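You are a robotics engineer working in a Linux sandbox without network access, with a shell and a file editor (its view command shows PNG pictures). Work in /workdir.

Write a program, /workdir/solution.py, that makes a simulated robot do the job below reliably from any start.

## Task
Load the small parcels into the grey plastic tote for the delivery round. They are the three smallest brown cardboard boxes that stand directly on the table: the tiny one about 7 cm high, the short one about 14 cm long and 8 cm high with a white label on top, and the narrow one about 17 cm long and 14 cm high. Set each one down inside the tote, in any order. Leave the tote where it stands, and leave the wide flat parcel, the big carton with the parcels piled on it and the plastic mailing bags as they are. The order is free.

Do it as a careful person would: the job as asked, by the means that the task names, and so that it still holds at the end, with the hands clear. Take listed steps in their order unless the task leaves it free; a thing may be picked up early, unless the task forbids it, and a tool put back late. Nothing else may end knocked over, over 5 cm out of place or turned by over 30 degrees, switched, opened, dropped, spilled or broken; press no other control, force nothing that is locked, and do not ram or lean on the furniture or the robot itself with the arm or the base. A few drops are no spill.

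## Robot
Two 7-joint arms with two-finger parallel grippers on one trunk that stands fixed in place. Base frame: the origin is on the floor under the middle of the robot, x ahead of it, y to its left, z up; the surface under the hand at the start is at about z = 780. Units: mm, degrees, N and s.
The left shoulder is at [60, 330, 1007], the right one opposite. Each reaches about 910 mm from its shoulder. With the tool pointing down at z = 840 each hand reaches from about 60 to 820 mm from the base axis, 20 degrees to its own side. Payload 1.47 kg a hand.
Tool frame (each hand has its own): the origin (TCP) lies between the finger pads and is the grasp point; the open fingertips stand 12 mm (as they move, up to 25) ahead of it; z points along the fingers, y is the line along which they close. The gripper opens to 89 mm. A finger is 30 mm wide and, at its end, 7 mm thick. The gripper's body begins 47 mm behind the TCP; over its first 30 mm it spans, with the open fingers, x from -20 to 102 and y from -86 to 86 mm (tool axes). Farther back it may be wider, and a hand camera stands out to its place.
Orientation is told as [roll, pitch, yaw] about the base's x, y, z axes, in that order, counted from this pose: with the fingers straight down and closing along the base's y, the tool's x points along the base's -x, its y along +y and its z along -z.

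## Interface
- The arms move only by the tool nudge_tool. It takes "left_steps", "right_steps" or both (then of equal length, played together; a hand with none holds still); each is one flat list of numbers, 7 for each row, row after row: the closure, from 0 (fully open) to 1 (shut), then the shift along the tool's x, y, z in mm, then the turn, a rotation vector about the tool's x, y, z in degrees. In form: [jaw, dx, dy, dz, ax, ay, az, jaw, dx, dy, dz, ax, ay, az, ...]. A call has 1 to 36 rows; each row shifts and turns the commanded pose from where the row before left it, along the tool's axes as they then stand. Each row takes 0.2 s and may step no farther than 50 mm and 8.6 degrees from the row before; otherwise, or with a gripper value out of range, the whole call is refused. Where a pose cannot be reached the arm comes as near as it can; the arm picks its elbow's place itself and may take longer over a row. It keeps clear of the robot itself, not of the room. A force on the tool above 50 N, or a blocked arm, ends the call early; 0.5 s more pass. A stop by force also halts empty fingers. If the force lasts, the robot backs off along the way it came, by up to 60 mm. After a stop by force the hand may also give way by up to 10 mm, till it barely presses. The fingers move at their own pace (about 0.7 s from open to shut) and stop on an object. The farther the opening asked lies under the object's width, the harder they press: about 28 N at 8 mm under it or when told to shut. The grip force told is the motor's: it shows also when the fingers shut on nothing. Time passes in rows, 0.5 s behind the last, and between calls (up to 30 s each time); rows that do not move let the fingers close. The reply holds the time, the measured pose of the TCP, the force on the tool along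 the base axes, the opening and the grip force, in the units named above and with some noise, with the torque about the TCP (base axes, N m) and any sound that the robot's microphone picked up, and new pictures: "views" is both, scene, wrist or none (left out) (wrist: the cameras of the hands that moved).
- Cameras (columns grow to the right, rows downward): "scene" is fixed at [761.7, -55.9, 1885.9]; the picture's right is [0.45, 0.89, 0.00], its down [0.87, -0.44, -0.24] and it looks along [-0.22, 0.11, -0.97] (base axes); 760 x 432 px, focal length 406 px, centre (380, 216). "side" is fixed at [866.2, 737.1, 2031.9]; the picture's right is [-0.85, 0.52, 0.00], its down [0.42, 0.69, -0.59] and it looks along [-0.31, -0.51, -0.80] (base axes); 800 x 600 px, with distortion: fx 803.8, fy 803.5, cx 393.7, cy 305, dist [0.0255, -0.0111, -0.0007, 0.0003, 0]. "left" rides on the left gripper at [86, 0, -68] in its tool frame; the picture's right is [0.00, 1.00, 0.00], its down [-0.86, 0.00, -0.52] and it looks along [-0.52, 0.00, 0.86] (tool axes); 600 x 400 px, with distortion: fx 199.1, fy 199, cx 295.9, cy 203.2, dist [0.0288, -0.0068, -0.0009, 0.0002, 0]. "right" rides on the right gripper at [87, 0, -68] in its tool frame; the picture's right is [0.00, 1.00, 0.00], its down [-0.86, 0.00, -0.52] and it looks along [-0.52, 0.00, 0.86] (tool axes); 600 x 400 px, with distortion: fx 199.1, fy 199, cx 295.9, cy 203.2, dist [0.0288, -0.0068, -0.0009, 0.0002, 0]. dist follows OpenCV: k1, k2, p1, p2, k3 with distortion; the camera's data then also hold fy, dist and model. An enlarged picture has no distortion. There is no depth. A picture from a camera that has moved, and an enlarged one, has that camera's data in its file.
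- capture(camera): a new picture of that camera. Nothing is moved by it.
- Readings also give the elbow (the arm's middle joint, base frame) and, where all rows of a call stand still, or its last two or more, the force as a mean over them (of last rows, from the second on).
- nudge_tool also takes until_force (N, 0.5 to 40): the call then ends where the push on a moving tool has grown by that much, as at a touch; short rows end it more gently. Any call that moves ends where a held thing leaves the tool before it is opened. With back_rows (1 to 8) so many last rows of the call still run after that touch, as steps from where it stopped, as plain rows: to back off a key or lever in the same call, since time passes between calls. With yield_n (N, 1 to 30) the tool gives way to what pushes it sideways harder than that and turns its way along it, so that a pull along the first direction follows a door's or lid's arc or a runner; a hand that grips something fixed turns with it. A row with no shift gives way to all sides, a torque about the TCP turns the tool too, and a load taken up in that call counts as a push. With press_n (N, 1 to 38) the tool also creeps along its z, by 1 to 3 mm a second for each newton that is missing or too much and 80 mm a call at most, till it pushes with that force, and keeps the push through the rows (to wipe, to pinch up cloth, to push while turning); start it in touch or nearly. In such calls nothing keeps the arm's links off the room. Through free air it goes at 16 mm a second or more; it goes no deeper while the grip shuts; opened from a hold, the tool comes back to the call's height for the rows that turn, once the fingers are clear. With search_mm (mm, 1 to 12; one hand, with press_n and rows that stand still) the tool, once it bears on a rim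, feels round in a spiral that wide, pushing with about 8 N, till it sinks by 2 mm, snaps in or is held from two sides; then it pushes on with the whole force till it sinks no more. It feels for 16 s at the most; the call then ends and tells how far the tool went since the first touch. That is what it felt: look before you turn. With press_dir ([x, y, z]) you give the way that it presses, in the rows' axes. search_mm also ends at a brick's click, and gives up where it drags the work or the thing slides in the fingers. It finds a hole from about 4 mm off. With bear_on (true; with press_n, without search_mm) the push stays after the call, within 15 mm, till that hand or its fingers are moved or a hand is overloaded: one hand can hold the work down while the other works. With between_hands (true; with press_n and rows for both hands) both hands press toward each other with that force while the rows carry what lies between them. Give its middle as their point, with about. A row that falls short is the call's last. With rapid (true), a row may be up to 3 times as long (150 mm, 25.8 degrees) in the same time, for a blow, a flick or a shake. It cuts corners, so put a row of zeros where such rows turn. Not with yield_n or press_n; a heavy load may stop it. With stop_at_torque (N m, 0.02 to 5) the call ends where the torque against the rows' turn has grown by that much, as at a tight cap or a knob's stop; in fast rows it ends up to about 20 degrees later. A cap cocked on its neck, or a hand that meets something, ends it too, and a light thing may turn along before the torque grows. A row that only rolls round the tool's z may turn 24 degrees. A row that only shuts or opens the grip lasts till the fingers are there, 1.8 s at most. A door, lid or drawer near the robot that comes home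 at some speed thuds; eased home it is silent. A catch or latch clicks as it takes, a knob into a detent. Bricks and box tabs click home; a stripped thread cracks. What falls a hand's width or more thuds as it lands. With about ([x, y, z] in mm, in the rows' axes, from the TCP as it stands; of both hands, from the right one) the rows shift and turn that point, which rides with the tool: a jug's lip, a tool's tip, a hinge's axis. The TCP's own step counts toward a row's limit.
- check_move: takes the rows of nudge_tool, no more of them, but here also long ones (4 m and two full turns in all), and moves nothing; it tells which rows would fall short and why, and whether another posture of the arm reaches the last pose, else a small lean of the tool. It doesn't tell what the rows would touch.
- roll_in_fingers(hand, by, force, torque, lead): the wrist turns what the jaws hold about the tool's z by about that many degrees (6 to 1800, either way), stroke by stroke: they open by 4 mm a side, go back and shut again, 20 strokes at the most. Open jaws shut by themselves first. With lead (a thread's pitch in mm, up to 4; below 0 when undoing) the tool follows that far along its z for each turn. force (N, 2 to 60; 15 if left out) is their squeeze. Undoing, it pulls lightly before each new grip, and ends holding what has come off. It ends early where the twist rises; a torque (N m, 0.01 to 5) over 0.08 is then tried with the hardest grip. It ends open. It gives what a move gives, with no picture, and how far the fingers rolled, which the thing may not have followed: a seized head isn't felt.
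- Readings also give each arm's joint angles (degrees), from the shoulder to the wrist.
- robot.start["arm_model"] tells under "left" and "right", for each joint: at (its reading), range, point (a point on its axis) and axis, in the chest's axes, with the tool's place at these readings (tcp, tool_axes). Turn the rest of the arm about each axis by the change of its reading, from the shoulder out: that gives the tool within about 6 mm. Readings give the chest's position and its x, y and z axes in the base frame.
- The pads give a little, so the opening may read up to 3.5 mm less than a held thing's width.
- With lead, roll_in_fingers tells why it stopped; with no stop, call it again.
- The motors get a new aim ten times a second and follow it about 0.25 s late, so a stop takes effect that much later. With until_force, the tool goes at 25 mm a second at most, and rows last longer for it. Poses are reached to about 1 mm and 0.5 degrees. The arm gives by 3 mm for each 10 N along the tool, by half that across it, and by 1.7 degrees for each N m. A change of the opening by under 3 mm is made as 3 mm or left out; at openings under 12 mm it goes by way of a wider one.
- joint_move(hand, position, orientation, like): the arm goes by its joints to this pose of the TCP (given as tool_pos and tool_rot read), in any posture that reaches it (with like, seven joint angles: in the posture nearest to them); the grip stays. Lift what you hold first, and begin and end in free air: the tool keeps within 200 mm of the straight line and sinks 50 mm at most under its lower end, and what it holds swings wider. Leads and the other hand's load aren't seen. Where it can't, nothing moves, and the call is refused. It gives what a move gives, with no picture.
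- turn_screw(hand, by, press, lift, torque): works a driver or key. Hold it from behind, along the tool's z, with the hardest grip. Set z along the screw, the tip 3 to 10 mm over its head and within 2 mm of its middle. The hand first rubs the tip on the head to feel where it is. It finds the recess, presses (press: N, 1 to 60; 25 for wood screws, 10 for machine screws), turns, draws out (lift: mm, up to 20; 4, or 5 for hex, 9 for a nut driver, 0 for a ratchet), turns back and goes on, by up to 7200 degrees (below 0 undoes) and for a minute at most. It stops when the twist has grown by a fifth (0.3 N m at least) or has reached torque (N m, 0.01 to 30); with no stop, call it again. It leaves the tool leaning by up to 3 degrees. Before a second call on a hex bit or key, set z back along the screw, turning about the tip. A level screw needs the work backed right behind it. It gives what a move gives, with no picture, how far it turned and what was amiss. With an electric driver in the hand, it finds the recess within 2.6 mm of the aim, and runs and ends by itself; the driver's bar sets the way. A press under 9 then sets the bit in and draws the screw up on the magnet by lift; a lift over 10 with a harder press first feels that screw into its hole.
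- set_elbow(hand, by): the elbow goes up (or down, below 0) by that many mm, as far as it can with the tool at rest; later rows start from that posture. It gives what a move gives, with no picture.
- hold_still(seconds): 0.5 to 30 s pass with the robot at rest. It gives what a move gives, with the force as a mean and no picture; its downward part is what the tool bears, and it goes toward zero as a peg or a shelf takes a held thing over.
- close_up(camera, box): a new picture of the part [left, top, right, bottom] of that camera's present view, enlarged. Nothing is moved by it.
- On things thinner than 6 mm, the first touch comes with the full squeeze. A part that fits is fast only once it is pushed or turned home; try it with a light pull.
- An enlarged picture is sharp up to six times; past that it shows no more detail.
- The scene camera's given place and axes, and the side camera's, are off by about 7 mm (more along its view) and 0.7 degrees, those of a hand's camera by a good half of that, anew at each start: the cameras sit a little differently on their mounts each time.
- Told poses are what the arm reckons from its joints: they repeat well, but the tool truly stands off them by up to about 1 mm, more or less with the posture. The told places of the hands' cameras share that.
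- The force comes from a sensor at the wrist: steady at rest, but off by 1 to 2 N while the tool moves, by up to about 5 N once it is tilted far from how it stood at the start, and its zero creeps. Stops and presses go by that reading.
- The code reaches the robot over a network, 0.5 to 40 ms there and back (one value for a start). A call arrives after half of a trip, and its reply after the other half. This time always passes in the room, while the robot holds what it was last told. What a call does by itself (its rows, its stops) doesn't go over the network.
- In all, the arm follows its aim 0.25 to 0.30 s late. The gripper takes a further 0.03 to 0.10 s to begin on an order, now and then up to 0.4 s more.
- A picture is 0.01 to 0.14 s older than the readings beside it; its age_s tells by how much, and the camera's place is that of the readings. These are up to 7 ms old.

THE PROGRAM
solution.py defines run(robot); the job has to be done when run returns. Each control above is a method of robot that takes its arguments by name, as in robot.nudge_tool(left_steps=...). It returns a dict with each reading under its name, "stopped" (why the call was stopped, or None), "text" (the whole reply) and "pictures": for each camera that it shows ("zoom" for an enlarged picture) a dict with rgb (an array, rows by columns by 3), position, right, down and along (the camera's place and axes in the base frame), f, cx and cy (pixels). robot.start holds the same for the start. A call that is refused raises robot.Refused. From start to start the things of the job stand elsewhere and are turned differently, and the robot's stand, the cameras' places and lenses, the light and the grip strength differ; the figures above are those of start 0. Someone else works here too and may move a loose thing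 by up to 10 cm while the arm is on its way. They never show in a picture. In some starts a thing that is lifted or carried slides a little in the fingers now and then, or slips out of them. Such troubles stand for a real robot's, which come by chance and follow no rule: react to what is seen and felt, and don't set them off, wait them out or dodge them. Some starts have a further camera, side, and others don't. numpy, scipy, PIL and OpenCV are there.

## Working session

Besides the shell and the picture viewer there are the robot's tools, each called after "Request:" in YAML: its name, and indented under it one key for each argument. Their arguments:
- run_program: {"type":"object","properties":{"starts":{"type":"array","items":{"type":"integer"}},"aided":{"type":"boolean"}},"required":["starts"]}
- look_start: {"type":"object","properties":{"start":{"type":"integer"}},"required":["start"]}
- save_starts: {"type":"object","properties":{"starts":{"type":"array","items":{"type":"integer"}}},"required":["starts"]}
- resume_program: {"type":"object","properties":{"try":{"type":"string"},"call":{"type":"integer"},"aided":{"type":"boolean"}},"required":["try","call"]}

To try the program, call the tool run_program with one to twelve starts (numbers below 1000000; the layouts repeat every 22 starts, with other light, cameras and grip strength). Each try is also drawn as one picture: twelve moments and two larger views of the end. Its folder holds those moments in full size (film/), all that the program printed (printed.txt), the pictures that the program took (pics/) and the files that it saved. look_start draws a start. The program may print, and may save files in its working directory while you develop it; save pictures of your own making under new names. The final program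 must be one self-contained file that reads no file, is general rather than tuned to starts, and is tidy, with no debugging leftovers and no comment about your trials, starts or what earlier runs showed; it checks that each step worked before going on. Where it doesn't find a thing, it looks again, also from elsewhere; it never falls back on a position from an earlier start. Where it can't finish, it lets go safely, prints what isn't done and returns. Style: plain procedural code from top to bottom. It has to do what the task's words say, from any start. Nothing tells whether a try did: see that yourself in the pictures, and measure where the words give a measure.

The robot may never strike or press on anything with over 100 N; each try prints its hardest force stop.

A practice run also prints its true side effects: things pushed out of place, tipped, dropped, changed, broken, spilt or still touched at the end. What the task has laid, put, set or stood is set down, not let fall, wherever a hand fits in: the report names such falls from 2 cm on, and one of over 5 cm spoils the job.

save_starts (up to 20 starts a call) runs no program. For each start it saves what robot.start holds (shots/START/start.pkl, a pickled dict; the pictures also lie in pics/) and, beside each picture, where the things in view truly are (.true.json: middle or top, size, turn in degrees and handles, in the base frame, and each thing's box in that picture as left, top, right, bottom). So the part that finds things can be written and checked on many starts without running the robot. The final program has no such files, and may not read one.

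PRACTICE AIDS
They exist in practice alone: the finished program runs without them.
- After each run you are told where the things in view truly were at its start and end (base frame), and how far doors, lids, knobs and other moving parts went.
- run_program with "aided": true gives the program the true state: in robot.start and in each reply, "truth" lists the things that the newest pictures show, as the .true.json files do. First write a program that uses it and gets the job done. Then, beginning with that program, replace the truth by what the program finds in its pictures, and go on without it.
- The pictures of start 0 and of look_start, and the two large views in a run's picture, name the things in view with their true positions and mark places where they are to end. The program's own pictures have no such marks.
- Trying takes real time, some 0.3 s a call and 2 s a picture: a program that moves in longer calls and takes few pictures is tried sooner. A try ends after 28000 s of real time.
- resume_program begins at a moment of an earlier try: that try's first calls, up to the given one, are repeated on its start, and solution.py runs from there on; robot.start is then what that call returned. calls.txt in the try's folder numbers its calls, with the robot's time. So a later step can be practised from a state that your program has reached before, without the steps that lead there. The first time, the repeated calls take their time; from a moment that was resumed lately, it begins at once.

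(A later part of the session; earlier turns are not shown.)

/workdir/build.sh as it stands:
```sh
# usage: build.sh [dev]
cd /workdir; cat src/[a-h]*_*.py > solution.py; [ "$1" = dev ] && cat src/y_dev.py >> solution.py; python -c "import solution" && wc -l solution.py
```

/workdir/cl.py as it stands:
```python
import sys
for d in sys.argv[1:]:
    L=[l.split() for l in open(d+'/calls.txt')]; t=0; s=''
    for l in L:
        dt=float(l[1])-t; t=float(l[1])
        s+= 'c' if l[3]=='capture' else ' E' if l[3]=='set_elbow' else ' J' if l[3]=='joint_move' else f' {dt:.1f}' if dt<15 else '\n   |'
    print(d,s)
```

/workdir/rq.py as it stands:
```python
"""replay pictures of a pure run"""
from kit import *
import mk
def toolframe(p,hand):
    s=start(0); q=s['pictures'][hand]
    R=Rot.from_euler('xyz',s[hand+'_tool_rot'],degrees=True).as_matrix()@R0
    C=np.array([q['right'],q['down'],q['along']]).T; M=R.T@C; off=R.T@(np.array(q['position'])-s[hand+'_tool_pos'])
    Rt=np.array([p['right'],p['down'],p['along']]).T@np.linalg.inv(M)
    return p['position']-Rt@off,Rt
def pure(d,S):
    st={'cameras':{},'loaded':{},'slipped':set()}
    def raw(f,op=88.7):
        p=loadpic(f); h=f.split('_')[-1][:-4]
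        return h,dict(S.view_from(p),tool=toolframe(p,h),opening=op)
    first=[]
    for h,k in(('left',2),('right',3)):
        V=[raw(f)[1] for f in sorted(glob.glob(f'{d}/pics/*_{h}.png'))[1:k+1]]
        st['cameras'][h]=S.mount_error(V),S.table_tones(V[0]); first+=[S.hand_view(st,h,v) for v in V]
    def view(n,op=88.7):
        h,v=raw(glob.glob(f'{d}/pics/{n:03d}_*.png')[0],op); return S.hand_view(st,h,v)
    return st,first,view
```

```bash
cd /workdir && cat bak/solution_pure_1840.py | sed -n 800,1180p; cat c22.py
```

```text
    reading = state["reading"]
    return dict(photograph(state, hand), tool=tool_frame(reading, hand), opening=reading[hand + "_width"])


def hand_view(state, hand, view, shade=0.0):
    """A hand's picture with its camera's place corrected, the hand itself masked and the materials told apart."""
    error, table = state["cameras"][hand]
    view["position"] = view["position"] + view["tool"][1] @ error
    hide_hand(view, view["opening"])
    return view | materials(view["rgb"], table - np.float32([shade, 0, 0]))


def look(state, hand):
    """A view of what lies close under the hand, in its shadow."""
    return hand_view(state, hand, hand_photograph(state, hand), HAND_SHADE)


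def look_from(state, hand, poses):
    """Views from these poses; a hand's first ones also calibrate its camera."""
    make_room_for(state, hand)
    set_jaws(state, hand, FULL_OPENING)
    views = []
    for pose in poses:
        travel(state, hand, pose)
        views.append(hand_photograph(state, hand))
    if hand not in state["cameras"]:
        state["cameras"][hand] = mount_error(views), table_tones(views[0])
    return [hand_view(state, hand, view) for view in views]


def calibrate_scene(state, view, tote):
    """Note the shift that makes the scene camera agree with the hands' cameras about the tote."""
    table = table_tones(view)
    seen, score = search([view | materials(view["rgb"], table)], "tote", TOTE_SIZE, {}, around(tote, 40))
    if score > FOUND:
        state["cameras"]["scene"] = np.append(tote[:2] - seen[:2], 0), table


def scene_views(state):
    if "scene" not in state["cameras"]:
        return []
    shift, table = state["cameras"]["scene"]
    view = photograph(state, "scene")
    return [dict(view, position=view["position"] + shift) | materials(view["rgb"], table)]


def find_parcel(state, views, name, world, enough):
    """Look for a parcel where it is likeliest first, then anywhere and lying on any of its faces; its box, or None."""
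    size = PARCELS[name]
    sizes = [(*sorted(size[:k] + size[k + 1:], reverse=True), size[k]) for k in (2, 1, 0)]
    searches = [(TABLE_AREA, sizes), (around(world["tote"], 190), sizes)]
    if name in state["loaded"]:
        searches.insert(0, (around(world["tote"], 190), [state["loaded"][name]]))
    elif name not in state["slipped"]:
        searches.insert(0, (TABLE_AREA, sizes[:1]))
    best = (None, enough)
    for area, shapes in searches:
        box, score = max((search(views, name, shape, world, area) for shape in shapes), key=lambda fit: fit[1])
        # In the tote the light is poor, but there is nothing to mistake for a parcel.
        if score > FOUND or score > FAINT and in_tote(box, world["tote"]):
            return box
        best = max(best, (box, score), key=lambda fit: fit[1])
    return best[0]


def find_things(state, views, enough):
    """Everything that the views show, the large things first so that the small ones are not mistaken for them."""
    world = {}
    for name, size in (("tote", TOTE_SIZE), ("flat", FLAT_SIZE), ("carton", CARTON_SIZE)):
        box, score = search(views, name, size, world, TABLE_AREA)
        if score < (enough if name == "tote" else 0.8 * enough):
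            return {}
        world[name] = box
    for name in sorted(PARCELS, key=lambda name: (name in state["loaded"], PARCELS[name]), reverse=True):
        box = find_parcel(state, views, name, world, enough)
        if box is not None:
            world[name] = box
    return world


def survey(state):
    """Find everything afresh, with further views if a parcel is missing."""
    views = look_from(state, "left", LOOKOUTS["left"])
    park(state, "left")
    scene = photograph(state, "scene")
    views += look_from(state, "right", LOOKOUTS["right"])
    world = find_things(state, views, FOUND)
    if not set(PARCELS) <= set(world):
        world = find_things(state, views[-2:] + look_from(state, "right", FURTHER_LOOKOUTS), FAINT) or world
    if world and "scene" not in state["cameras"]:
        calibrate_scene(state, scene, world["tote"])
    return world


def confirm(state, world, name, hand, enough):
    """Look for a parcel from just above it; where it stands, or None if it is not about where it was."""
    box = world[name]
    seen, score = search([look(state, hand)], name, box[4:], others(world, name), around(box, 110))
    return aligned(seen, box) if score > enough and displacement(seen, box) < 20 else None


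def tote_has_moved(state, world, hand, held):
    """Check the tote from above the place where a held parcel is to go; if it has moved, so has its load."""
    before = world["tote"]
    views = [look(state, hand)] + scene_views(state)
    tote, score = search(views, "tote", TOTE_SIZE, {"held": held}, around(before, 125), before[3] + np.array([-30, 35]))
    if score < FOUND or displacement(tote, before) < 20:
        return False
    world["tote"] = tote = aligned(tote, before)
    for name in state["loaded"].keys() & world.keys():
        world[name][:2] = tote[:2] + turn_xy(world[name][:2] - before[:2], tote[3] - before[3])
        world[name][3] += tote[3] - before[3]
    return True


# ---------------------------------------------------------------- handling

def holding(state, hand):
    return state["reading"][hand + "_gripper_force"] > GRIP_FORCE / 3


def feel_to(state, hand, pose, step=10.0):
    """Move slowly and stop at a light touch; False if there was one."""
    return move(state, hand, pose, step=step, until_force=6)


def withdraw(state, hand):
    """Rise straight up, gently at first."""
    here = present_pose(state["reading"], hand)
    if here[2] < TRAVEL_Z - 50:
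        move(state, hand, at_height(here, here[2] + 50), step=15)
        move(state, hand, drawn_back(here, TRAVEL_Z))


def drawn_back(pose, z):
    """The pose at this height, shifted to the side that the hand leans to, where it has most room."""
    return at_height(pose, z) - [*turn_xy(np.array([0.7 * pose[4], 0]), pose[3]), 0, 0, 0]


def hover(state, hand, pose, z):
    """Come to this height above a pose with the elbow up; False if something was in the way."""
    travel(state, hand, drawn_back(pose, max(z, TRAVEL_Z - 60)))
    raise_elbow(state, hand)
    return feel_to(state, hand, drawn_back(pose, z))


def aim_at(state, world, name, hand, grip):
    """Come down over a parcel, looking twice on the way; where it stands, or None if it is not as expected."""
    top = world[name][2] + world[name][6]
    if not hover(state, hand, grasp_pose(world[name], grip), top + 130):
        return None
    seen = confirm(state, world, name, hand, FOUND)
    if seen is None or not feel_to(state, hand, at_height(grasp_pose(seen, grip), top + 32)):
        return None
    close, score = track([look(state, hand)], name, world | {name: seen})
    if score < FAINT:
        return None
    # From so near, the ends of the parcel are out of sight: only its sides count.
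    close[:2] += turn_xy(turn_xy(seen[:2] - close[:2], -close[3]) * [1, 0], close[3])
    return close if displacement(close, seen) < 8 else None


def straddle(state, hand, box, grip):
    """Bring the open fingers down either side of a parcel, trying a little to each side if one lands on it."""
    for shift in (0, 2.5, -2.5):
        pose = grasp_pose(box, grip)
        pose[:2] += turn_xy(np.array([0, shift]), box[3])
        feel_to(state, hand, at_height(pose, box[2] + box[6] + 32))
        if feel_to(state, hand, pose, step=4):
            return True
        move(state, hand, at_height(pose, box[2] + box[6] + 32), step=15)
    return False


def squeeze(state, hand, width):
    """Close bit by bit until the grip is firm, so that a soft parcel is not crushed."""
    for under in (3, 6, 9):
        set_jaws(state, hand, width - under)
        if state["reading"][hand + "_gripper_force"] > GRIP_FORCE:
            return abs(state["reading"][hand + "_width"] - width) < 6
    return False


def carrying_height(box, grip):
    return grasp_pose(box, grip)[2] + TOTE_SIZE[2] + RIM_CLEARANCE


def lift(state, hand, box, grip, shift=(0.0, 0.0)):
    """Raise the held parcel well clear of the rim, shifting it sideways as it starts to rise; False if that failed."""
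    clear = present_pose(state["reading"], hand) + [*shift, np.hypot(*shift) / 2, 0, 0]
    return move(state, hand, clear, at_height(clear, carrying_height(box, grip)), step=30) and holding(state, hand)


def carry(state, hand, tote, box, grip):
    """Bring the lifted parcel over this place; False if that failed."""
    goal, here = at_height(grasp_pose(box, grip), carrying_height(box, grip)), present_pose(state["reading"], hand)
    way = [goal]
    if in_tote(here, tote) != in_tote(goal, tote):
        # Cross the rim on the side where there is table below, half turned.
        outside = goal if in_tote(here, tote) else here
        gate = (here + goal) / 2
        gate[:2] = tote[0] + 200, np.clip(outside[1], tote[1] - 170, tote[1] + 170)
        gate[3] = bearing(hand, gate) + (twist(hand, here) + twist(hand, goal)) / 2
        way.insert(0, gate)
    return move(state, hand, *way, step=35) and holding(state, hand)


def set_down(state, hand, box, grip):
    """Lower the held parcel until it bears; False if it met something too high to be the floor, or was lost."""
    goal = grasp_pose(box, grip)
    raise_elbow(state, hand)
    if feel_to(state, hand, at_height(goal, goal[2] + 45), step=20):
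        move(state, hand, at_height(goal, goal[2] - 10), step=2.5, until_force=5)
    if holding(state, hand) and 15 < present_pose(state["reading"], hand)[2] - goal[2] < 70:
        # It has slid or turned in the fingers and bears on an edge: a firmer push sets it flat.
        move(state, hand, goal, step=2.5, until_force=10)
    return holding(state, hand) and present_pose(state["reading"], hand)[2] < goal[2] + 55


def deliver(state, world, waiting, plan):
    """Set the held parcel down in the tote, following the tote if it has been moved; where it now stands, or None."""
    name, hand, grip = plan["name"], plan["hand"], plan["grip"]
    for _ in range(3):
        if plan["cost"] > TOO_TIGHT or not carry(state, hand, world["tote"], plan["spot"], grip):
            return None
        held = plan["spot"] + np.eye(7)[2] * (present_pose(state["reading"], hand) - grasp_pose(plan["spot"], grip))[2]
        if not tote_has_moved(state, world, hand, held):
            if set_down(state, hand, plan["spot"], grip):
                return plan["spot"]
            state["snags"].append(plan["spot"])
            return None
        plan = best_move(world | {name: held}, waiting, state["snags"], name, [(0.0, hand, grip)])
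    return None


def lower_until_it_bears(state, hand):
    feel_to(state, hand, at_height(present_pose(state["reading"], hand), TABLE_Z + 40))


def put_back(state, hand, tote, box, grip):
    """Return a parcel that is still held to where it stood."""
    for _ in range(2):
        done = lift(state, hand, box, grip) and carry(state, hand, tote, box, grip) and set_down(state, hand, box, grip)
        if done or not holding(state, hand):
            return
    lower_until_it_bears(state, hand)


def load(state, world, waiting, plan):
    """Carry out one move; False if anything went otherwise than planned, so that a fresh survey is due."""
    name, hand, grip = plan["name"], plan["hand"], plan["grip"]
    make_room_for(state, hand)
    set_jaws(state, hand, opening_for(world[name]))
    box, spot, dropped = aim_at(state, world, name, hand, grip), None, False
    if box is not None and straddle(state, hand, box, grip) and squeeze(state, hand, box[5]):
        shift = clearing_shift(others(world, name), hand, box, grip)
        if lift(state, hand, box, grip, shift):
            spot = deliver(state, world, waiting, plan)
        if spot is None and holding(state, hand):
            put_back(state, hand, world["tote"], box + np.pad(shift, (0, 5)), grip)
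        dropped = not holding(state, hand)
    if dropped:
        print(f"The {name} parcel has left the fingers; looking for it again.")
        state["slipped"].add(name)
    elif spot is None:
        print(f"The {name} parcel could not be loaded as planned; looking again.")
        state["misses"][name] += 1
    set_jaws(state, hand, opening_for(world[name]))
    withdraw(state, hand)
    if spot is None:
        return False
    state["slipped"].discard(name)
    state["loaded"][name] = tuple(spot[4:])
    world[name], score = track([look(state, hand)], name, world | {name: spot})
    return score > FOUND


# ---------------------------------------------------------------- freeing a parcel that cannot be gripped

def drag(state, world, name, hand, path):
    """Press on a parcel's top with the shut fingertips and slide it along."""
    make_room_for(state, hand)
    start = path[0]
    if hover(state, hand, start, start[2] + 110) and confirm(state, world, name, hand, FAINT) is not None:
        set_jaws(state, hand, 0)
        feel_to(state, hand, at_height(start, start[2] + 45))
        touched = not feel_to(state, hand, at_height(start, start[2] - 12), step=3)
        if touched and present_pose(state["reading"], hand)[2] < start[2] + 35:
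            shifts = np.concatenate([np.zeros((5, 3)), np.tile((path[-1] - start)[:3] / 25, (25, 1))])
            down = -tool_frame(state["reading"], hand)[1][2]
            play(state, {hand: shift_rows(state, hand, shifts)}, press_n=PRESS_FORCE, press_dir=down.tolist())
    withdraw(state, hand)
    set_jaws(state, hand, FULL_OPENING)


def stand_up(state, paths):
    """Pinch a lying parcel between the fingertips of both hands and roll it over its far bottom edge."""
    park(state, "right")
    ready = True
    for hand, path in paths.items():
        set_jaws(state, hand, 0)
        ready = ready and hover(state, hand, path[0], path[0][2] + 130) and feel_to(state, hand, path[0])
    if ready:
        apart = (paths["left"][0] - paths["right"][0])[:3]
        apart *= 5 / np.linalg.norm(apart)
        shifts = np.concatenate([np.zeros((10, 3)), np.diff(paths["left"][:, :3], axis=0), np.zeros((3, 3))])
        play(state, {hand: shift_rows(state, hand, shifts) for hand in paths}, press_n=PRESS_FORCE, between_hands=True)
        play(state, {hand: shift_rows(state, hand, np.tile(side * apart, (4, 1)))
                     for hand, side in (("left", 1), ("right", -1))})
    for hand in paths:
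        withdraw(state, hand)
        park(state, hand)
        set_jaws(state, hand, FULL_OPENING)


def free(state, world, name, limit):
    """Stand a parcel up, or else slide it to where there is more room; False if there is no way to do either
    at a cost under the limit."""
    cost, paths = best_roll(world, name) if is_too_wide(world[name]) else (np.inf, None)
    if cost < TOO_TIGHT / 4:
        stand_up(state, paths)
        return True
    cost, hand, path = best_drag(world, name)
    if cost < limit:
        drag(state, world, name, hand, path)
    return cost < limit


# ---------------------------------------------------------------- the job

def take_turn(state, world):
    """Do the next thing that brings the job on: "loaded" if all went to plan, "unsure" if a fresh survey is due,
    None if there is nothing to do."""
    waiting = [name for name in PARCELS if name in world and (name in state["slipped"] or not is_loaded(world, name))]
    costs = grip_costs(world, waiting)
    for name in waiting:
        limit = TOO_TIGHT if state["misses"][name] >= 2 else min(costs[name], TOO_TIGHT)
        if limit > TIGHT and state["shifts"][name] < 5 and free(state, world, name, limit):
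            state["shifts"][name] += 1
            state["misses"][name] = 0
            return "unsure"
    movable = [name for name in waiting if costs[name] < TOO_TIGHT and state["misses"][name] < 4]
    if not movable:
        return None
    return "loaded" if load(state, world, movable, best_move(world, movable, state["snags"])) else "unsure"


def let_go(state, hand):
    """Lower whatever a hand holds until it bears, and leave it there."""
    if holding(state, hand):
        lower_until_it_bears(state, hand)
        set_jaws(state, hand, FULL_OPENING)
    withdraw(state, hand)


def run(robot):
    state = {"robot": robot, "reading": robot.start, "jaw": {"left": 0.0, "right": 0.0}, "cameras": {}, "loaded": {},
             "slipped": set(), "snags": [], "misses": collections.Counter(), "shifts": collections.Counter()}
    world, outcome, idle = {}, None, 0
    try:
        for _ in range(ROUNDS):
            if outcome != "loaded":
                world = survey(state)
            surveyed, outcome = outcome != "loaded", take_turn(state, world)
            idle = 0 if outcome else idle + surveyed
            if idle == 2 or idle and not state["slipped"] and all(is_loaded(world, name) for name in PARCELS):
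                break
        for hand in PARK:
            park(state, hand)
    except robot.Refused as refusal:
        print("Stopping, as a call was refused:", refusal)
        for hand in PARK:
            with contextlib.suppress(robot.Refused):
                let_go(state, hand)
    undone = [name for name in PARCELS if not is_loaded(world, name) or name in state["slipped"]]
    for name in undone:
        trouble = "fell into the tote instead of being set down" if is_loaded(world, name) else "is not in the tote"
        print(f"Not done: the {name} parcel {trouble}.")
    if not undone:
        print("All three parcels are set down in the tote.")
from rq import *
S=mk.load('a','b','c','d','e','f')
d='runs/024_start173'
st,first,view=pure(d,S); print(st['cameras'])
_s=S.search
def sp(*a):
    r=_s(*a); print('   ',a[1],a[2],np.round(a[4]).tolist(),None if r[0] is None else r[0].round(0).tolist(),round(float(r[1]),2)); return r
S.search=sp
st['loaded']={'tiny':S.PARCELS['tiny'],'short':S.PARCELS['short']}; st['slipped']={'narrow'}
V=[view(n) for n in(98,100,104,106,108)]
w=S.find_things(st,V,0.5); print({k:v.round(1).tolist() for k,v in w.items()})
V2=V[-2:]+[view(n) for n in(111,113,115,117)]
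w=S.find_things(st,V2,0.4); print({k:v.round(1).tolist() for k,v in w.items()})
ims=[cv2.imread(d+'/pics/088_right.png')]
for v in V+V2[2:5]:
    im=np.uint8(v['rgb'])[:,:,::-1].copy()
    for k,b in w.items(): drawb(im,S,v,b,(0,255,0))
    ims.append(im)
cv2.imwrite('v.png',grid(ims,3,(660,440)))
```

```bash
cd /workdir && ./build.sh && cmp solution.py bak/solution_pure_1840.py && echo restored; cat ev.sh; cat src/y_dev.py; cat rq.py; cat c23.py; ls runs | tail -40; ls /tmp/c23.pkl
```

```text
1179 solution.py
restored
#!/bin/bash
# usage: ev.sh runprefix : short event list per start
for d in $(ls -d /workdir/runs/$1_start* | sort -V); do echo -n "== ${d##*/}"; awk '
/^BEST_MOVE/{printf "\n  %s %s t%s s%s c%s/%s",$2,$3,$5,$6,$(NF-2),$(NF-1)}
/^  #.*pose=/{last=$0}
/left the tool/{match($0,/pose=[^]]*/); printf " SLIP@%s", substr($0,RSTART+6,RLENGTH-6)}
/passed its limit/{printf " FORCE"} /blocked/{printf " BLOCKED"} /TEXT/&&!/TEXT ..hardest/{printf " %s",$0}
/^SQUEEZE/{match(last,/w=[0-9.]* g=[0-9.]*/); printf " %s %s", substr(last,RSTART,RLENGTH), $2=="True"?"":"NOGRIP"}
/^STRADDLE False/{printf " NOSTRADDLE"} /^AIM_AT None/{printf " NOAIM"} /^TOTE_HAS_MOVED True/{printf " TOTEMOVED"}
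/until_force.: 6.*force on the tool ch/{printf " touch"}
/^SET_DOWN False/{printf " NOSETDOWN"} /^LOAD/{printf " %s",$2}
/^(DRAG|FREE|INJECT)/{printf "\n  %s",$0} /^STAND_UP/{printf "\n  STAND_UP"}
/^SEARCH/{if($(NF-1)>0.45&&$(NF-1)<0.58&&$3!="1v"&&$3!="2v") printf " (%s %s)",$2,$(NF-1)}
/^SURVEY/{n=gsub(/narrow|short|tiny/,"&"); printf "\n  survey %d",n}' $d/trace.txt | tr -s ' '; echo; done


import pickle as _pk, time as _tm
_LOG = []
def _say(*a):
    with open('trace.txt', 'a') as f: print(*a, file=f)
def _r(b): return None if b is None else np.round(b, 1).tolist()
class _Proxy:
    def __init__(s, robot): s.r = robot; s.start = robot.start; s.Refused = robot.Refused; s.n = 0; s.last = robot.start
    def __getattr__(s, name):
        def call(**k):
            r = getattr(s.r, name)(**k); s.n += 1
            if name in ('capture', 'close_up'):
                pic = {a: b for a, b in list(r['pictures'].values())[0].items() if a != 'rgb'}
                _LOG.append({'cam': k['camera'], 'pic': pic, 'n': s.n, 'reading': {a: b for a, b in s.last.items() if a not in ('pictures', 'truth')}})
                _pk.dump(_LOG, open('log.pkl', 'wb')); _say(f'  #{s.n} pic {len(_LOG)} {k["camera"]}')
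                return r
            s.last = r
            for hand in ('left', 'right'):
                if k.get('hand') == hand or hand + '_steps' in k:
                    o = {a: b for a, b in k.items() if 'steps' not in a}
                    _say(f"  #{s.n} [{r['t']:.1f}] {hand} n={len(k.get(hand + '_steps', [])) // 7} {o} pose={_r(present_pose(r, hand))} w={r[hand+'_width']} g={r[hand+'_gripper_force']} F={r[hand+'_ft_force']} T={r[hand+'_ft_torque']} q={np.round(r[hand+'_joint angles']).astype(int).tolist()} stop={(r['stopped'] or '')[11:70]}")
            extra = [l for l in r["text"].split("\n") if l and not l.startswith(("t:", "left_", "right_", "chest", "stops so far", "stopped in", "left joints", "right joints"))]
            if extra and name != 'set_elbow': _say("     TEXT", extra)
            return r
        return call
def _spy(name, show):
    f = globals()[name]
    def g(*a, **k):
        t = _tm.process_time(); r = f(*a, **k); _say(name.upper(), show(a, r), f'{_tm.process_time() - t:.1f}s'); return r
    globals()[name] = g
_spy('search', lambda a, r: f'{a[1]} {len(a[0])}v {_r(r[0])} {r[1]:.2f}')
_spy('track', lambda a, r: f'{a[1]} {_r(r[0])} {r[1]:.2f}')
_spy('survey', lambda a, r: f"{ {n: np.round(b).astype(int).tolist() for n, b in r.items()} } cams { {n: _r(c[0]) for n, c in a[0]['cameras'].items()} }")
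_spy('best_move', lambda a, r: f"{r['name']} {r['hand']} {_r(r['grip'])} {_r(r['spot'])} {r['cost']:.1f} 0")
for _n in ('aim_at', 'deliver'): _spy(_n, lambda a, r: _r(r))
for _n in ('straddle', 'squeeze', 'set_down', 'tote_has_moved', 'load'): _spy(_n, lambda a, r: r)
_spy('free', lambda a, r: f'{a[2]} {_r(a[1][a[2]])} {r}')
_spy('drag', lambda a, r: f'{a[3]} {_r(a[4][0])} -> {_r(a[4][-1][:2])}')
_spy('stand_up', lambda a, r: {h: (_r(p[0]), _r(p[-1][:3])) for h, p in a[1].items()})
_run = run
def run(robot): _run(_Proxy(robot))
"""replay pictures of a pure run"""
from kit import *
import mk
def toolframe(p,hand):
    s=start(0); q=s['pictures'][hand]
    R=Rot.from_euler('xyz',s[hand+'_tool_rot'],degrees=True).as_matrix()@R0
    C=np.array([q['right'],q['down'],q['along']]).T; M=R.T@C; off=R.T@(np.array(q['position'])-s[hand+'_tool_pos'])
    Rt=np.array([p['right'],p['down'],p['along']]).T@np.linalg.inv(M)
    return p['position']-Rt@off,Rt
def pure(d,S):
    st={'cameras':{},'loaded':{},'slipped':set()}
    def raw(f,op=88.7):
        p=loadpic(f); h=f.split('_')[-1][:-4]
        return h,dict(S.view_from(p),tool=toolframe(p,h),opening=op)
    first=[]
    for h,k in(('left',2),('right',3)):
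        V=[raw(f)[1] for f in sorted(glob.glob(f'{d}/pics/*_{h}.png'))[1:k+1]]
        st['cameras'][h]=S.mount_error(V),S.table_tones(V[0]); first+=[S.hand_view(st,h,v) for v in V]
    def view(n,op=88.7):
        h,v=raw(glob.glob(f'{d}/pics/{n:03d}_*.png')[0],op); return S.hand_view(st,h,v)
    return st,first,view
from rq import *
import rp,re,ast,sys,itertools,time
from multiprocessing import Pool
S=mk.load('a','b','c','d','e','f')
def held_box(pose,box,grip):
    b=np.array([0,0,0,pose[3]-grip[0],*box[4:]],float)
    b[:3]=pose[:3]-S.grasp_pose(b,grip)[:3]; return b
def seat(view,name,box):
    tcp,axes=view['tool']; shape=S.shape_of(name,box[4:]); along=S.turn_xy(np.array([1.,0]),box[3])
    def score(seats,width):
        out=np.zeros(len(seats))
        for pitch in np.unique(seats[:,2]):
            k=seats[:,2]==pitch
            turn=Rot.from_rotvec(axes[:,1]*pitch,degrees=True)
            v=dict(view,position=tcp+turn.apply(view['position']-tcp),axes=turn.apply(view['axes']))
            boxes=np.tile(box,(k.sum(),1)); boxes[:,:2]+=seats[k,1:2]*along; boxes[:,2]-=seats[k,0]
            out[k]=S.likeness([v],name,shape,boxes,width)
        return out
    G=np.array(list(itertools.product(range(-4,45,2),range(-16,17,4),range(-44,45,2))),float)
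    sc=score(G,'wide'); return G[sc.argmax()],sc.max(),sc[G[:,0]<12].max()
def draw(view,box,s):
    tcp,axes=view['tool']; turn=Rot.from_rotvec(axes[:,1]*s[2],degrees=True)
    v=dict(view,position=tcp+turn.apply(view['position']-tcp),axes=turn.apply(view['axes']))
    b=box.copy(); b[:2]+=s[1]*S.turn_xy(np.array([1.,0]),box[3]); b[2]-=s[0]
    im=np.uint8(view['rgb'])[:,:,::-1].copy(); drawb(im,S,v,b,(0,255,0)); return im
def cases(d):
    try: view,T,tote=rp.replay(d,S)
    except Exception as e: return []
    out=[]; pic=None
    for l in T.split('\n'):
        if l.startswith('BEST_MOVE'):
            m=re.match(r'BEST_MOVE (\w+) (\w+) (\[.*?\]) (\[.*?\])',l); cur=(m[1],m[2],ast.literal_eval(m[3]),np.array(ast.literal_eval(m[4]))); rows=[]; pic=None
        m=re.match(r'  #(\d+) pic \d+ (left|right)',l)
        if m: last=int(m[1])
        m=re.search(r'pose=(\[.*?\]) w=',l)
        if m and 'cur' in dir(): rows.append((ast.literal_eval(m[1]),l))
        if l.startswith('TOTE_HAS'): pic=last; pose=np.array(rows[-1][0]); rows=[]
        if l.startswith('SET_DOWN') and pic:
            n,h,g,s=cur; goal=s[2]+s[6]-(31-0.35*g[1])
            first=[r for r in rows if 'until_force' in r[1] and 'force on' in r[1]]
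            z=first[0][0][2] if first else rows[-1][0][2]
            v=view(pic); out.append((d[5:],n,round(z-goal,1),g,held_box(pose,s,g),{k:(np.float16(x) if isinstance(x,np.ndarray) and x.size>1000 else x) for k,x in v.items() if not k.startswith(('card','plastic'))})); pic=None
    return out
if __name__=='__main__':
    R=[]
    for d,n,pic,name in(('runs/024_start173','narrow',88,'narrow'),('runs/022_start155','narrow',120,'narrow'),('runs/022_start155','narrow',164,'narrow')):
        st,first,view=pure(d,S); v=view(pic,80); t,A=v['tool']
        pose=np.append(t,[np.degrees(np.arctan2(A[0,1],-A[1,1])),np.degrees(np.arcsin(A[2,0]))]); g=(0,round(pose[4]/5)*5,0)
        R.append((d[5:],n,70 if pic!=164 else 0,g,held_box(pose,np.array([0,0,0,0,*S.PARCELS[n]]),g),v))
    with Pool(2) as p: R+=sum(p.map(cases,[d for d in sorted(glob.glob('runs/01[5789]_start*'))+glob.glob('runs/025_*')]),[])
    pickle.dump(R,open('/tmp/c23.pkl','wb')); print(len(R))
021_start141
021_start142
021_start143
022_start144
022_start145
022_start146
022_start147
022_start148
022_start150
022_start151
022_start152
022_start153
022_start154
022_start155
022_start157
023_start158
023_start159
023_start160
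023_start161
023_start162
023_start163
023_start164
023_start165
023_start166
023_start167
023_start168
024_start169
024_start170
024_start172
024_start173
024_start174
024_start175
024_start176
024_start177
024_start179
024_start180
024_start200
025_start155
025_start173
025_start176
/tmp/c23.pkl
```

```bash
cd /workdir && time python c22.py; cat c24.py c25.py
```

```text
{'left': (array([ 3.35, -1.75, -0.95]), array([4.8516364 , 0.05277408, 0.09684765], dtype=float32)), 'right': (array([ 1.1 , -0.75,  2.25]), array([4.784591  , 0.063206  , 0.08587913], dtype=float32))}
    tote (400.0, 300.0, 180.0) [[200.0, 1150.0], [-650.0, 450.0]] [381.0, -259.0, 780.0, 109.0, 400.0, 300.0, 180.0] 0.73
    flat (206.0, 146.0, 62.0) [[200.0, 1150.0], [-650.0, 450.0]] [778.0, -382.0, 780.0, -8.0, 206.0, 146.0, 62.0] 0.73
    carton (329.0, 240.0, 233.0) [[200.0, 1150.0], [-650.0, 450.0]] [1052.0, -119.0, 780.0, 65.0, 329.0, 240.0, 233.0] 0.56
    short (142.0, 83.0, 85.0) [[191.0, 571.0], [-449.0, -69.0]] [364.0, -357.0, 784.0, 21.0, 142.0, 83.0, 85.0] 0.71
    tiny (100.0, 68.0, 66.0) [[191.0, 571.0], [-449.0, -69.0]] [365.0, -213.0, 784.0, 30.0, 100.0, 68.0, 66.0] 0.42
    narrow (168.0, 80.0, 139.0) [[200.0, 1150.0], [-650.0, 450.0]] [202.0, -650.0, 780.0, 90.0, 168.0, 80.0, 139.0] 0.34
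    narrow (168.0, 139.0, 80.0) [[200.0, 1150.0], [-650.0, 450.0]] [371.0, 246.0, 780.0, -0.0, 168.0, 139.0, 80.0] 0.29
    narrow (139.0, 80.0, 168.0) [[200.0, 1150.0], [-650.0, 450.0]] [202.0, -627.0, 780.0, 90.0, 139.0, 80.0, 168.0] 0.32
    narrow (168.0, 80.0, 139.0) [[191.0, 571.0], [-449.0, -69.0]] [289.0, -193.0, 784.0, 51.0, 168.0, 80.0, 139.0] 0.23
    narrow (168.0, 139.0, 80.0) [[191.0, 571.0], [-449.0, -69.0]] [204.0, -408.0, 780.0, 17.0, 168.0, 139.0, 80.0] 0.17
    narrow (139.0, 80.0, 168.0) [[191.0, 571.0], [-449.0, -69.0]] [243.0, -444.0, 780.0, 119.0, 139.0, 80.0, 168.0] 0.18
{'tote': [381.1, -259.1, 780.0, 109.1, 400.0, 300.0, 180.0], 'flat': [778.4, -381.9, 780.0, -8.2, 206.0, 146.0, 62.0], 'carton': [1052.4, -119.2, 780.0, 64.5, 329.0, 240.0, 233.0], 'short': [364.1, -356.7, 784.0, 20.9, 142.0, 83.0, 85.0], 'tiny': [365.3, -212.6, 784.0, 29.9, 100.0, 68.0, 66.0]}
    tote (400.0, 300.0, 180.0) [[200.0, 1150.0], [-650.0, 450.0]] [380.0, -259.0, 780.0, 109.0, 400.0, 300.0, 180.0] 0.81
    flat (206.0, 146.0, 62.0) [[200.0, 1150.0], [-650.0, 450.0]] [779.0, -381.0, 780.0, 172.0, 206.0, 146.0, 62.0] 0.84
    carton (329.0, 240.0, 233.0) [[200.0, 1150.0], [-650.0, 450.0]] [1052.0, -118.0, 780.0, 63.0, 329.0, 240.0, 233.0] 0.56
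    short (142.0, 83.0, 85.0) [[190.0, 570.0], [-449.0, -69.0]] [368.0, -353.0, 784.0, 21.0, 142.0, 83.0, 85.0] 0.86
    tiny (100.0, 68.0, 66.0) [[190.0, 570.0], [-449.0, -69.0]] [372.0, -220.0, 784.0, 31.0, 100.0, 68.0, 66.0] 0.41
    narrow (168.0, 80.0, 139.0) [[200.0, 1150.0], [-650.0, 450.0]] [196.0, -531.0, 780.0, 90.0, 168.0, 80.0, 139.0] 0.32
    narrow (168.0, 139.0, 80.0) [[200.0, 1150.0], [-650.0, 450.0]] [442.0, 57.0, 780.0, 86.0, 168.0, 139.0, 80.0] 0.31
    narrow (139.0, 80.0, 168.0) [[200.0, 1150.0], [-650.0, 450.0]] [200.0, -517.0, 780.0, 87.0, 139.0, 80.0, 168.0] 0.34
    narrow (168.0, 80.0, 139.0) [[190.0, 570.0], [-449.0, -69.0]] [286.0, -190.0, 784.0, 90.0, 168.0, 80.0, 139.0] 0.18
    narrow (168.0, 139.0, 80.0) [[190.0, 570.0], [-449.0, -69.0]] [252.0, -159.0, 784.0, 44.0, 168.0, 139.0, 80.0] 0.16
    narrow (139.0, 80.0, 168.0) [[190.0, 570.0], [-449.0, -69.0]] [340.0, -236.0, 784.0, 31.0, 139.0, 80.0, 168.0] -0.05
{'tote': [380.4, -258.8, 780.0, 109.0, 400.0, 300.0, 180.0], 'flat': [778.6, -380.6, 780.0, 172.3, 206.0, 146.0, 62.0], 'carton': [1052.1, -118.1, 780.0, 62.8, 329.0, 240.0, 233.0], 'short': [368.1, -352.5, 784.0, 20.7, 142.0, 83.0, 85.0], 'tiny': [372.4, -219.6, 784.0, 31.3, 100.0, 68.0, 66.0]}
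from c23 import *
R=pickle.load(open('/tmp/c23.pkl','rb'))
def f(r):
    v={k:(np.float32(x) if isinstance(x,np.ndarray) and x.dtype==np.float16 else x) for k,x in r[5].items()}
    t=time.process_time(); s,sc,sc0=seat(v,r[1],r[4]); return r[0],r[1],r[2],r[3][1],s.tolist(),round(float(sc),2),round(float(sc0),2),round(time.process_time()-t,1),draw(v,r[4],s)
with Pool(2) as p: O=p.map(f,R)
ims=[]
for n in S.PARCELS:
    o=sorted([x for x in O if x[1]==n],key=lambda x:-x[4][0]); print(n,len(o),'score',np.percentile([x[5] for x in o],[0,10,50]))
    for x in o[:9]: print('  ',x[:8])
    print('   big dz:',[(x[2],x[4]) for x in o if x[2]>15])
    ims+=[x[8] for x in o[:4]]
cv2.imwrite('v.png',grid(ims,4,(480,320)))
from c23 import *
R=pickle.load(open('/tmp/c23.pkl','rb'))
def cover(v,box):
    U=np.array(list(itertools.product(np.linspace(-0.9,0.9,25),np.linspace(-0.85,0.85,15),(1,))))
    px,dp=S.project(v,S.box_points(box,U)); w=S.in_view(v,px,dp)/dp**2
    return float((w*(S.sample(v['parcel'],px)>0)).sum()/w.sum())
O=[]
for r in R:
    v={k:(np.float32(x) if isinstance(x,np.ndarray) and x.dtype==np.float16 else x) for k,x in r[5].items()}
    v['parcel']=S.materials(v['rgb'],np.float32([0,0,0]))['parcel'] if 0 else v['parcel']
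    O.append((r[1],round(cover(v,r[4]),2),float(r[2]),r[3][1],r[0],v))
ims=[]
for n in S.PARCELS:
    o=sorted([x for x in O if x[0]==n],key=lambda x:x[1]); print(n,np.percentile([x[1] for x in o],[25,50])); print('  ',[x[1:4] for x in o[:14]])
    for x in o[:3]: ims+=[np.uint8(x[5]['rgb'])[:,:,::-1],cv2.cvtColor(np.uint8(127+127*x[5]['parcel']),cv2.COLOR_GRAY2BGR)]
cv2.imwrite('v.png',grid(ims,6,(330,220)))
real	1m6.526s
user	1m9.604s
sys	0m1.544s
```

View /workdir/v.png

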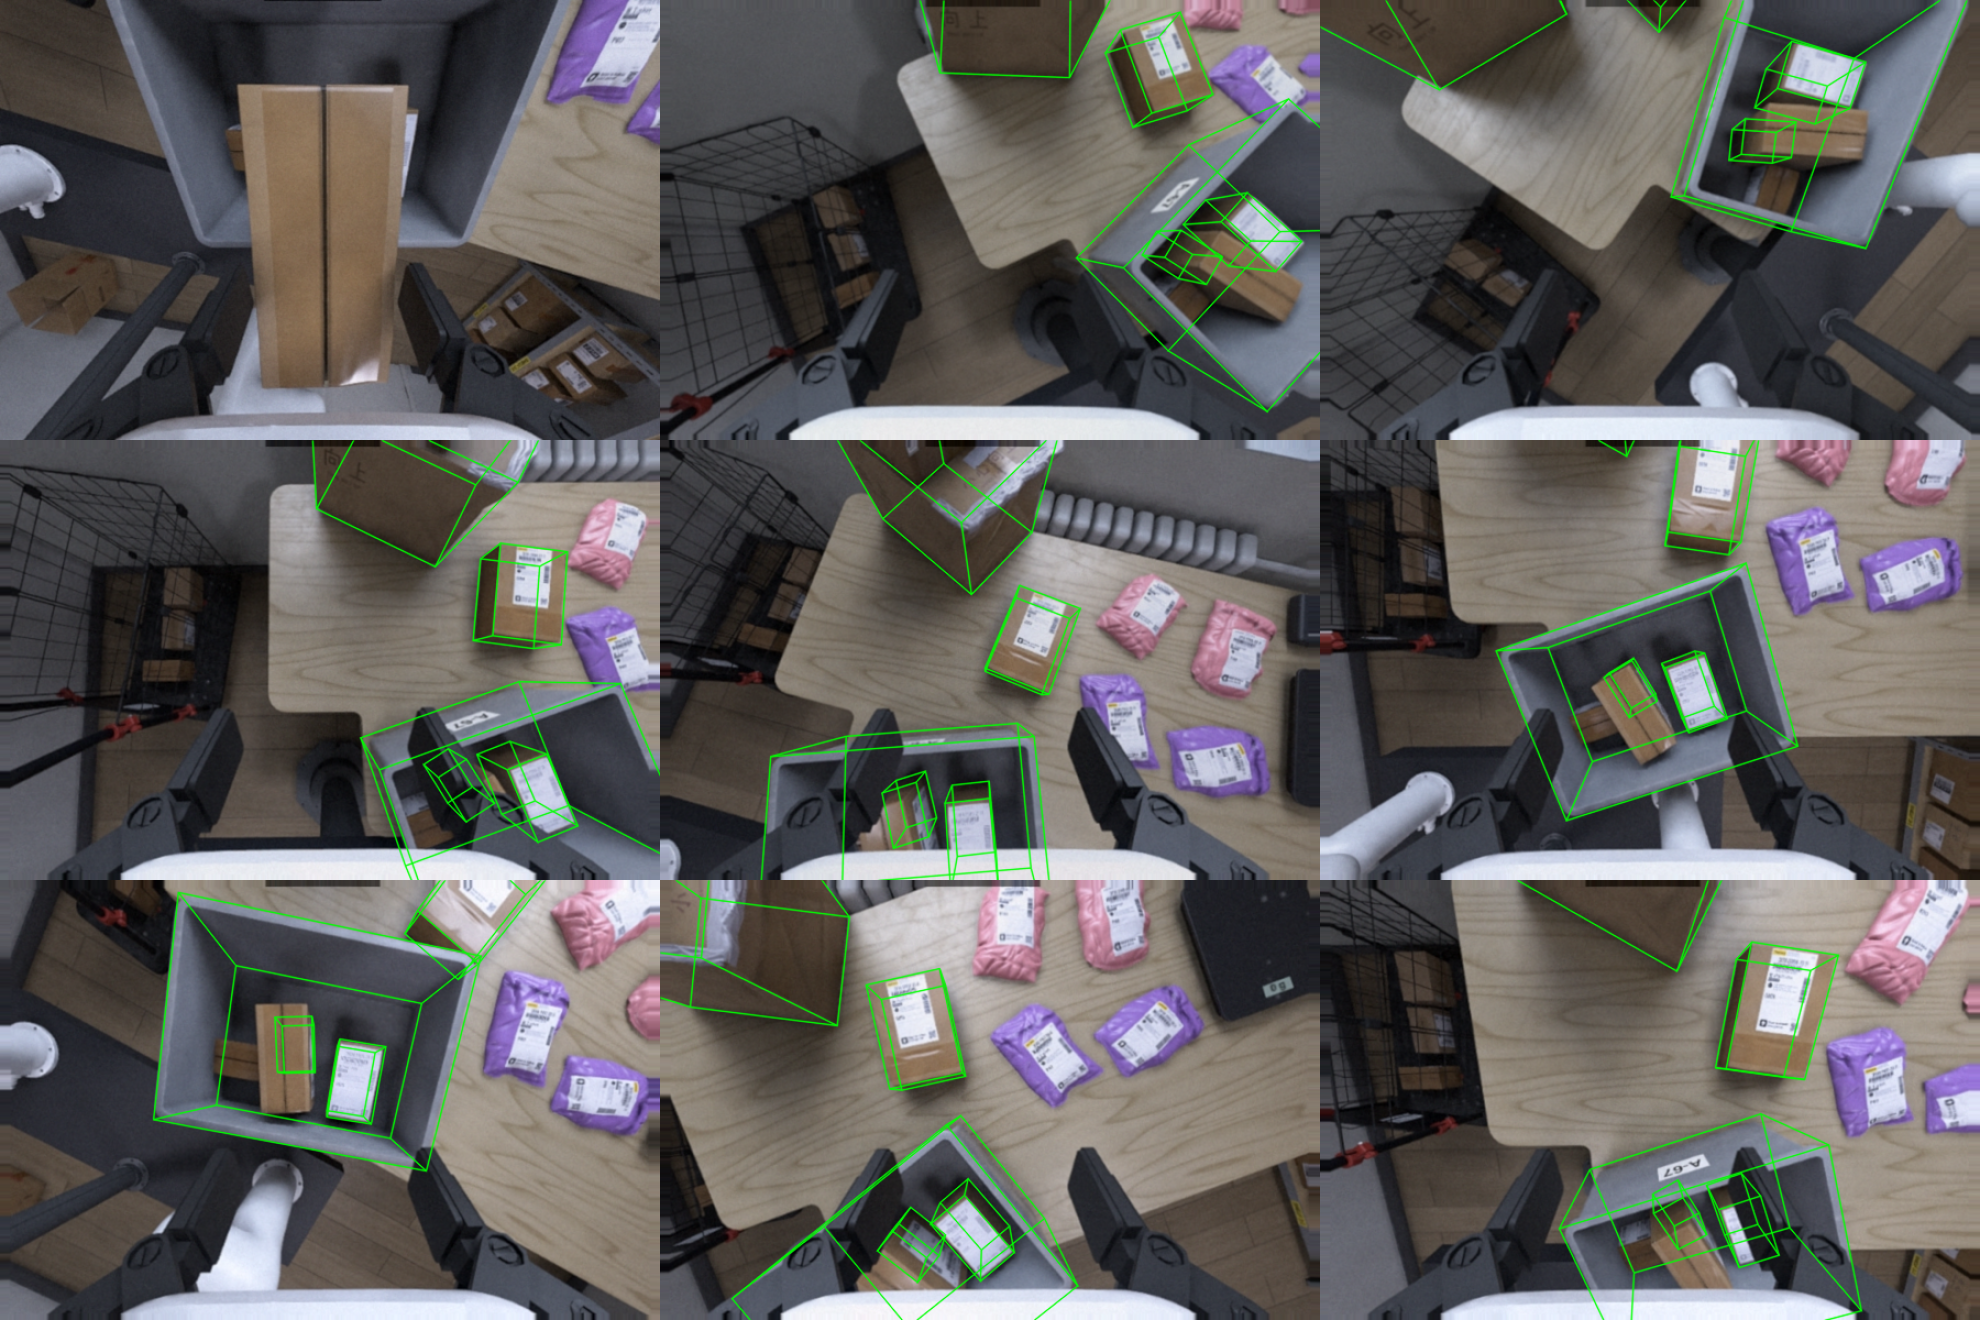

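```bash
cd /workdir && ls runs/024_start173 && cat runs/024_start173/printed.txt && cat runs/024_start173/*.txt | head -5; python cl.py runs/024_start173; ./ev.sh 025 | cut -c1-220; ./ev.sh 019 | cut -c1-200
```

```text
calls.txt
film
film.png
pics
printed.txt
solution.py
The narrow parcel has left the fingers; looking for it again.
Not done: the narrow parcel is not in the tote.
1 7.2 s nudge_tool
2 12.8 s nudge_tool
3 12.8 s capture
4 14.9 s nudge_tool
5 14.9 s capture
runs/024_start173  7.2 5.6c 2.1c 4.6c 4.5c 3.2c 2.3c
   | 4.4 E 4.5c 5.4c 1.6 4.0 1.6 3.1 4.2cc E 10.0 4.7 1.3 2.0 2.3c 2.3 3.6 E 3.8c 5.5c 1.6 4.4 1.4 1.3 3.2 4.4cc E 9.8 4.3 1.3 2.0 2.1c 4.7 E 1.5c 5.6c 1.6 4.4 1.3 3.6 4.4cc E 3.7 2.0 1.1 1.4 3.1 3.0c 2.0c 3.6c 4.5c 3.2c 2.2c
   |c 2.6c 2.8c 3.0c
   | J 2.9c 2.1c 3.7c 4.5c 3.2c 2.3c
   |c 2.6c 2.8c 3.0c
   |
== 025_start155
 survey 3
 tiny right t0.0, s0.0] c1.0/0 w=68.0 g=18.4 True
 short left t15.0, s0.0] c1.1/0 w=81.5 g=14.3 SLIP@731.5, 10.9, 981.7, -11.3, 14.9 False (short 0.46)
 survey 3
 short left t15.0, s0.0] c1.1/0 w=81.5 g=14.3 True
 narrow left t0.0, s0.0] c6.7/0 w=79.9 g=16.9 True
 survey 3
== 025_start173 (carton 0.49) (tiny 0.57)
 survey 3
 tiny right t35.0, s27.0] c8.8/0 w=68.2 g=18.6 SLIP@799.6, -218.8, 1084.1, 69.5, 37.8 TEXT ['heard: thud'] False (carton 0.51)
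 survey 3
 tiny right t40.0, s12.2] c4.5/0 w=66.5 g=19.2 SLIP@790.6, -203.5, 1113.0, 7.4, 39.8 TEXT ['heard: thud'] False (carton 0.54)
 survey 3
 short right t0.0, s0.0] c2.1/0 w=81.5 g=12.8 SLIP@702.2, -59.8, 1049.6, -72.9, -0.9 TEXT ['heard: thud'] False (carton 0.55) (tiny 0.46)
 survey 3
 short left t30.0, s0.0] c4.1/0 w=81.5 g=12.8 True
 tiny right t25.0, s6.1] c3.6/0 w=66.1 g=18.8 True
 narrow left t0.0, s0.0] c0.1/0 w=80.1 g=19.5 True
 survey 3
== 025_start176 (carton 0.50) (tiny 0.49) (tiny 0.49) (tiny 0.54)
 survey 3
 tiny right t30.0, s27.0] c14.2/0 w=67.8 g=16.5 True
 short right t0.0, s0.0] c0.1/0 w=81.3 g=16.8 True
 narrow left t0.0, s0.0] c2.1/0 w=80.0 g=16.5 True (carton 0.56)
 survey 3
== 019_start120
 survey 3
 tiny right t0.0, s-9.0] c2.3/0 w=68.1 g=20.8 True
 narrow left t0.0, s0.0] c0.3/0 w=79.9 g=21.1 True
 short left t20.0, s0.0] c3.4/0 w=82.1 g=9.1 True
 survey 3
== 019_start121
 survey 3
 tiny right t0.0, s0.0] c0.9/0 w=67.9 g=16.4 True
 short right t10.0, s0.0] c0.9/0 w=81.5 g=14.1 True
 narrow left t0.0, s0.0] c3.0/0 w=80.0 g=16.6 True
 survey 3
== 019_start123
 survey 3
 short right t0.0, s0.0] c1.3/0 w=82.0 g=12.2 SLIP@676.7, -82.6, 976.6, 51.2, 0.1 False
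 survey 3
 short right t0.0, s0.0] c1.3/0 w=82.0 g=11.5 True
 tiny right t35.0, s27.0] c7.8/0 w=68.0 g=18.8 True
 narrow left t20.0, s0.0] c2.4/0 w=80.0 g=16.7 True (narrow 0.56)
 survey 3
== 019_start124
 survey 3
 tiny right t35.0, s27.0] c7.9/0 w=68.0 g=18.3 True
 short right t0.0, s0.0] c0.3/0 w=81.6 g=16.6 SLIP@708.9, -130.1, 1097.1, 83.3, 3.8 TEXT ['heard: thud'] False
 survey 3
 short right t0.0, s0.0] c1.5/0 w=81.9 g=11.1 True
 narrow right t25.0, s0.0] c2.2/0 w=80.0 g=16.6 True
 survey 3
== 019_start125
 survey 3
 tiny right t0.0, s0.0] c0.9/0 w=68.0 g=18.5 SLIP@685.1, -154.4, 1080.4, -37.5, 1.3 TEXT ['heard: thud'] False
 survey 3
 tiny right t0.0, s0.0] c0.9/0 w=68.0 g=16.6 SLIP@698.2, -163.1, 1051.9, -41.6, 1.2 TEXT ['heard: thud'] False
 survey 3
 tiny right t0.0, s0.0] c0.9/0 w=68.0 g=18.7 True
 short right t5.0, s0.0] c0.4/0 w=81.4 g=16.2 True
 narrow left t0.0, s0.0] c3.7/0 w=79.9 g=16.9 True
 survey 3
== 019_start129
 survey 3
 tiny right t30.0, s27.0] c6.7/0 w=68.0 g=16.5 True
 short right t0.0, s0.0] c1.4/0 w=81.6 g=13.7 True
 narrow right t0.0, s0.0] c2.2/0 w=79.9 g=17.8 True (tiny 0.51)
 survey 3
== 019_start131
 survey 3
 tiny right t0.0, s-9.0] c2.8/0 w=68.1 g=16.8 True
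 short left t0.0, s-12.8] c0.8/0 w=81.7 g=15.6 True
 narrow right t0.0, s0.0] c2.2/0 w=80.0 g=16.3 True
 survey 3
== 019_start132
 survey 3
 tiny right t35.0, s27.0] c7.5/0 w=68.4 g=21.9 True
 short right t0.0, s0.0] c1.2/0 w=81.5 g=11.7 True
 narrow left t0.0, s0.0] c3.1/0 w=80.0 g=21.5 True (tiny 0.57)
 survey 3
== 019_start135
 survey 3
 tiny right t35.0, s27.0] c7.0/0 w=68.0 g=16.9 True
 short right t0.0, s0.0] c1.4/0 w=81.6 g=16.5 True
 narrow left t0.0, s0.0] c1.9/0 w=80.0 g=16.6 True
 survey 3
== 019_start136
 survey 3
 tiny right t15.0, s0.0] c2.9/0 w=68.0 g=16.7 True
 short right t25.0, s0.0] c4.0/0 w=81.5 g=14.5 True
 narrow left t0.0, s0.0] c1.9/0 w=80.5 g=16.5 True
 survey 3
== 019_start139
 survey 3
 short right t10.0, s0.0] c2.1/0 w=81.2 g=16.8 True
 tiny right t35.0, s27.0] c7.8/0 w=68.0 g=18.4 True
 narrow right t0.0, s0.0] c2.7/0 w=80.0 g=16.9 True
 survey 3
== 019_start178
 survey 3
 tiny right t30.0, s27.0] c7.9/0 w=68.4 g=18.0 True
 short right t0.0, s0.0] c0.1/0 w=81.9 g=12.0 SLIP@561.6, -37.4, 954.3, -12.5, 0.2 False (short 0.51)
 survey 3
 short right t0.0, s0.0] c0.1/0 w=81.6 g=14.2 SLIP@566.1, -39.9, 1096.7, -12.7, -0.1 TEXT ['heard: thud'] False (short 0.49)
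 survey 3
 short right t0.0, s0.0] c0.1/0 w=81.6 g=15.2 True
 narrow right t15.0, s0.0] c2.8/0 w=80.1 g=16.9 SLIP@638.4, 96.3, 1158.0, 3.8, 24.9 TEXT ['heard: thud'] False (narrow 0.57)
 survey 3
 narrow right t30.0, s0.0] c4.0/0 w=80.1 g=17.2 True
 survey 3
```

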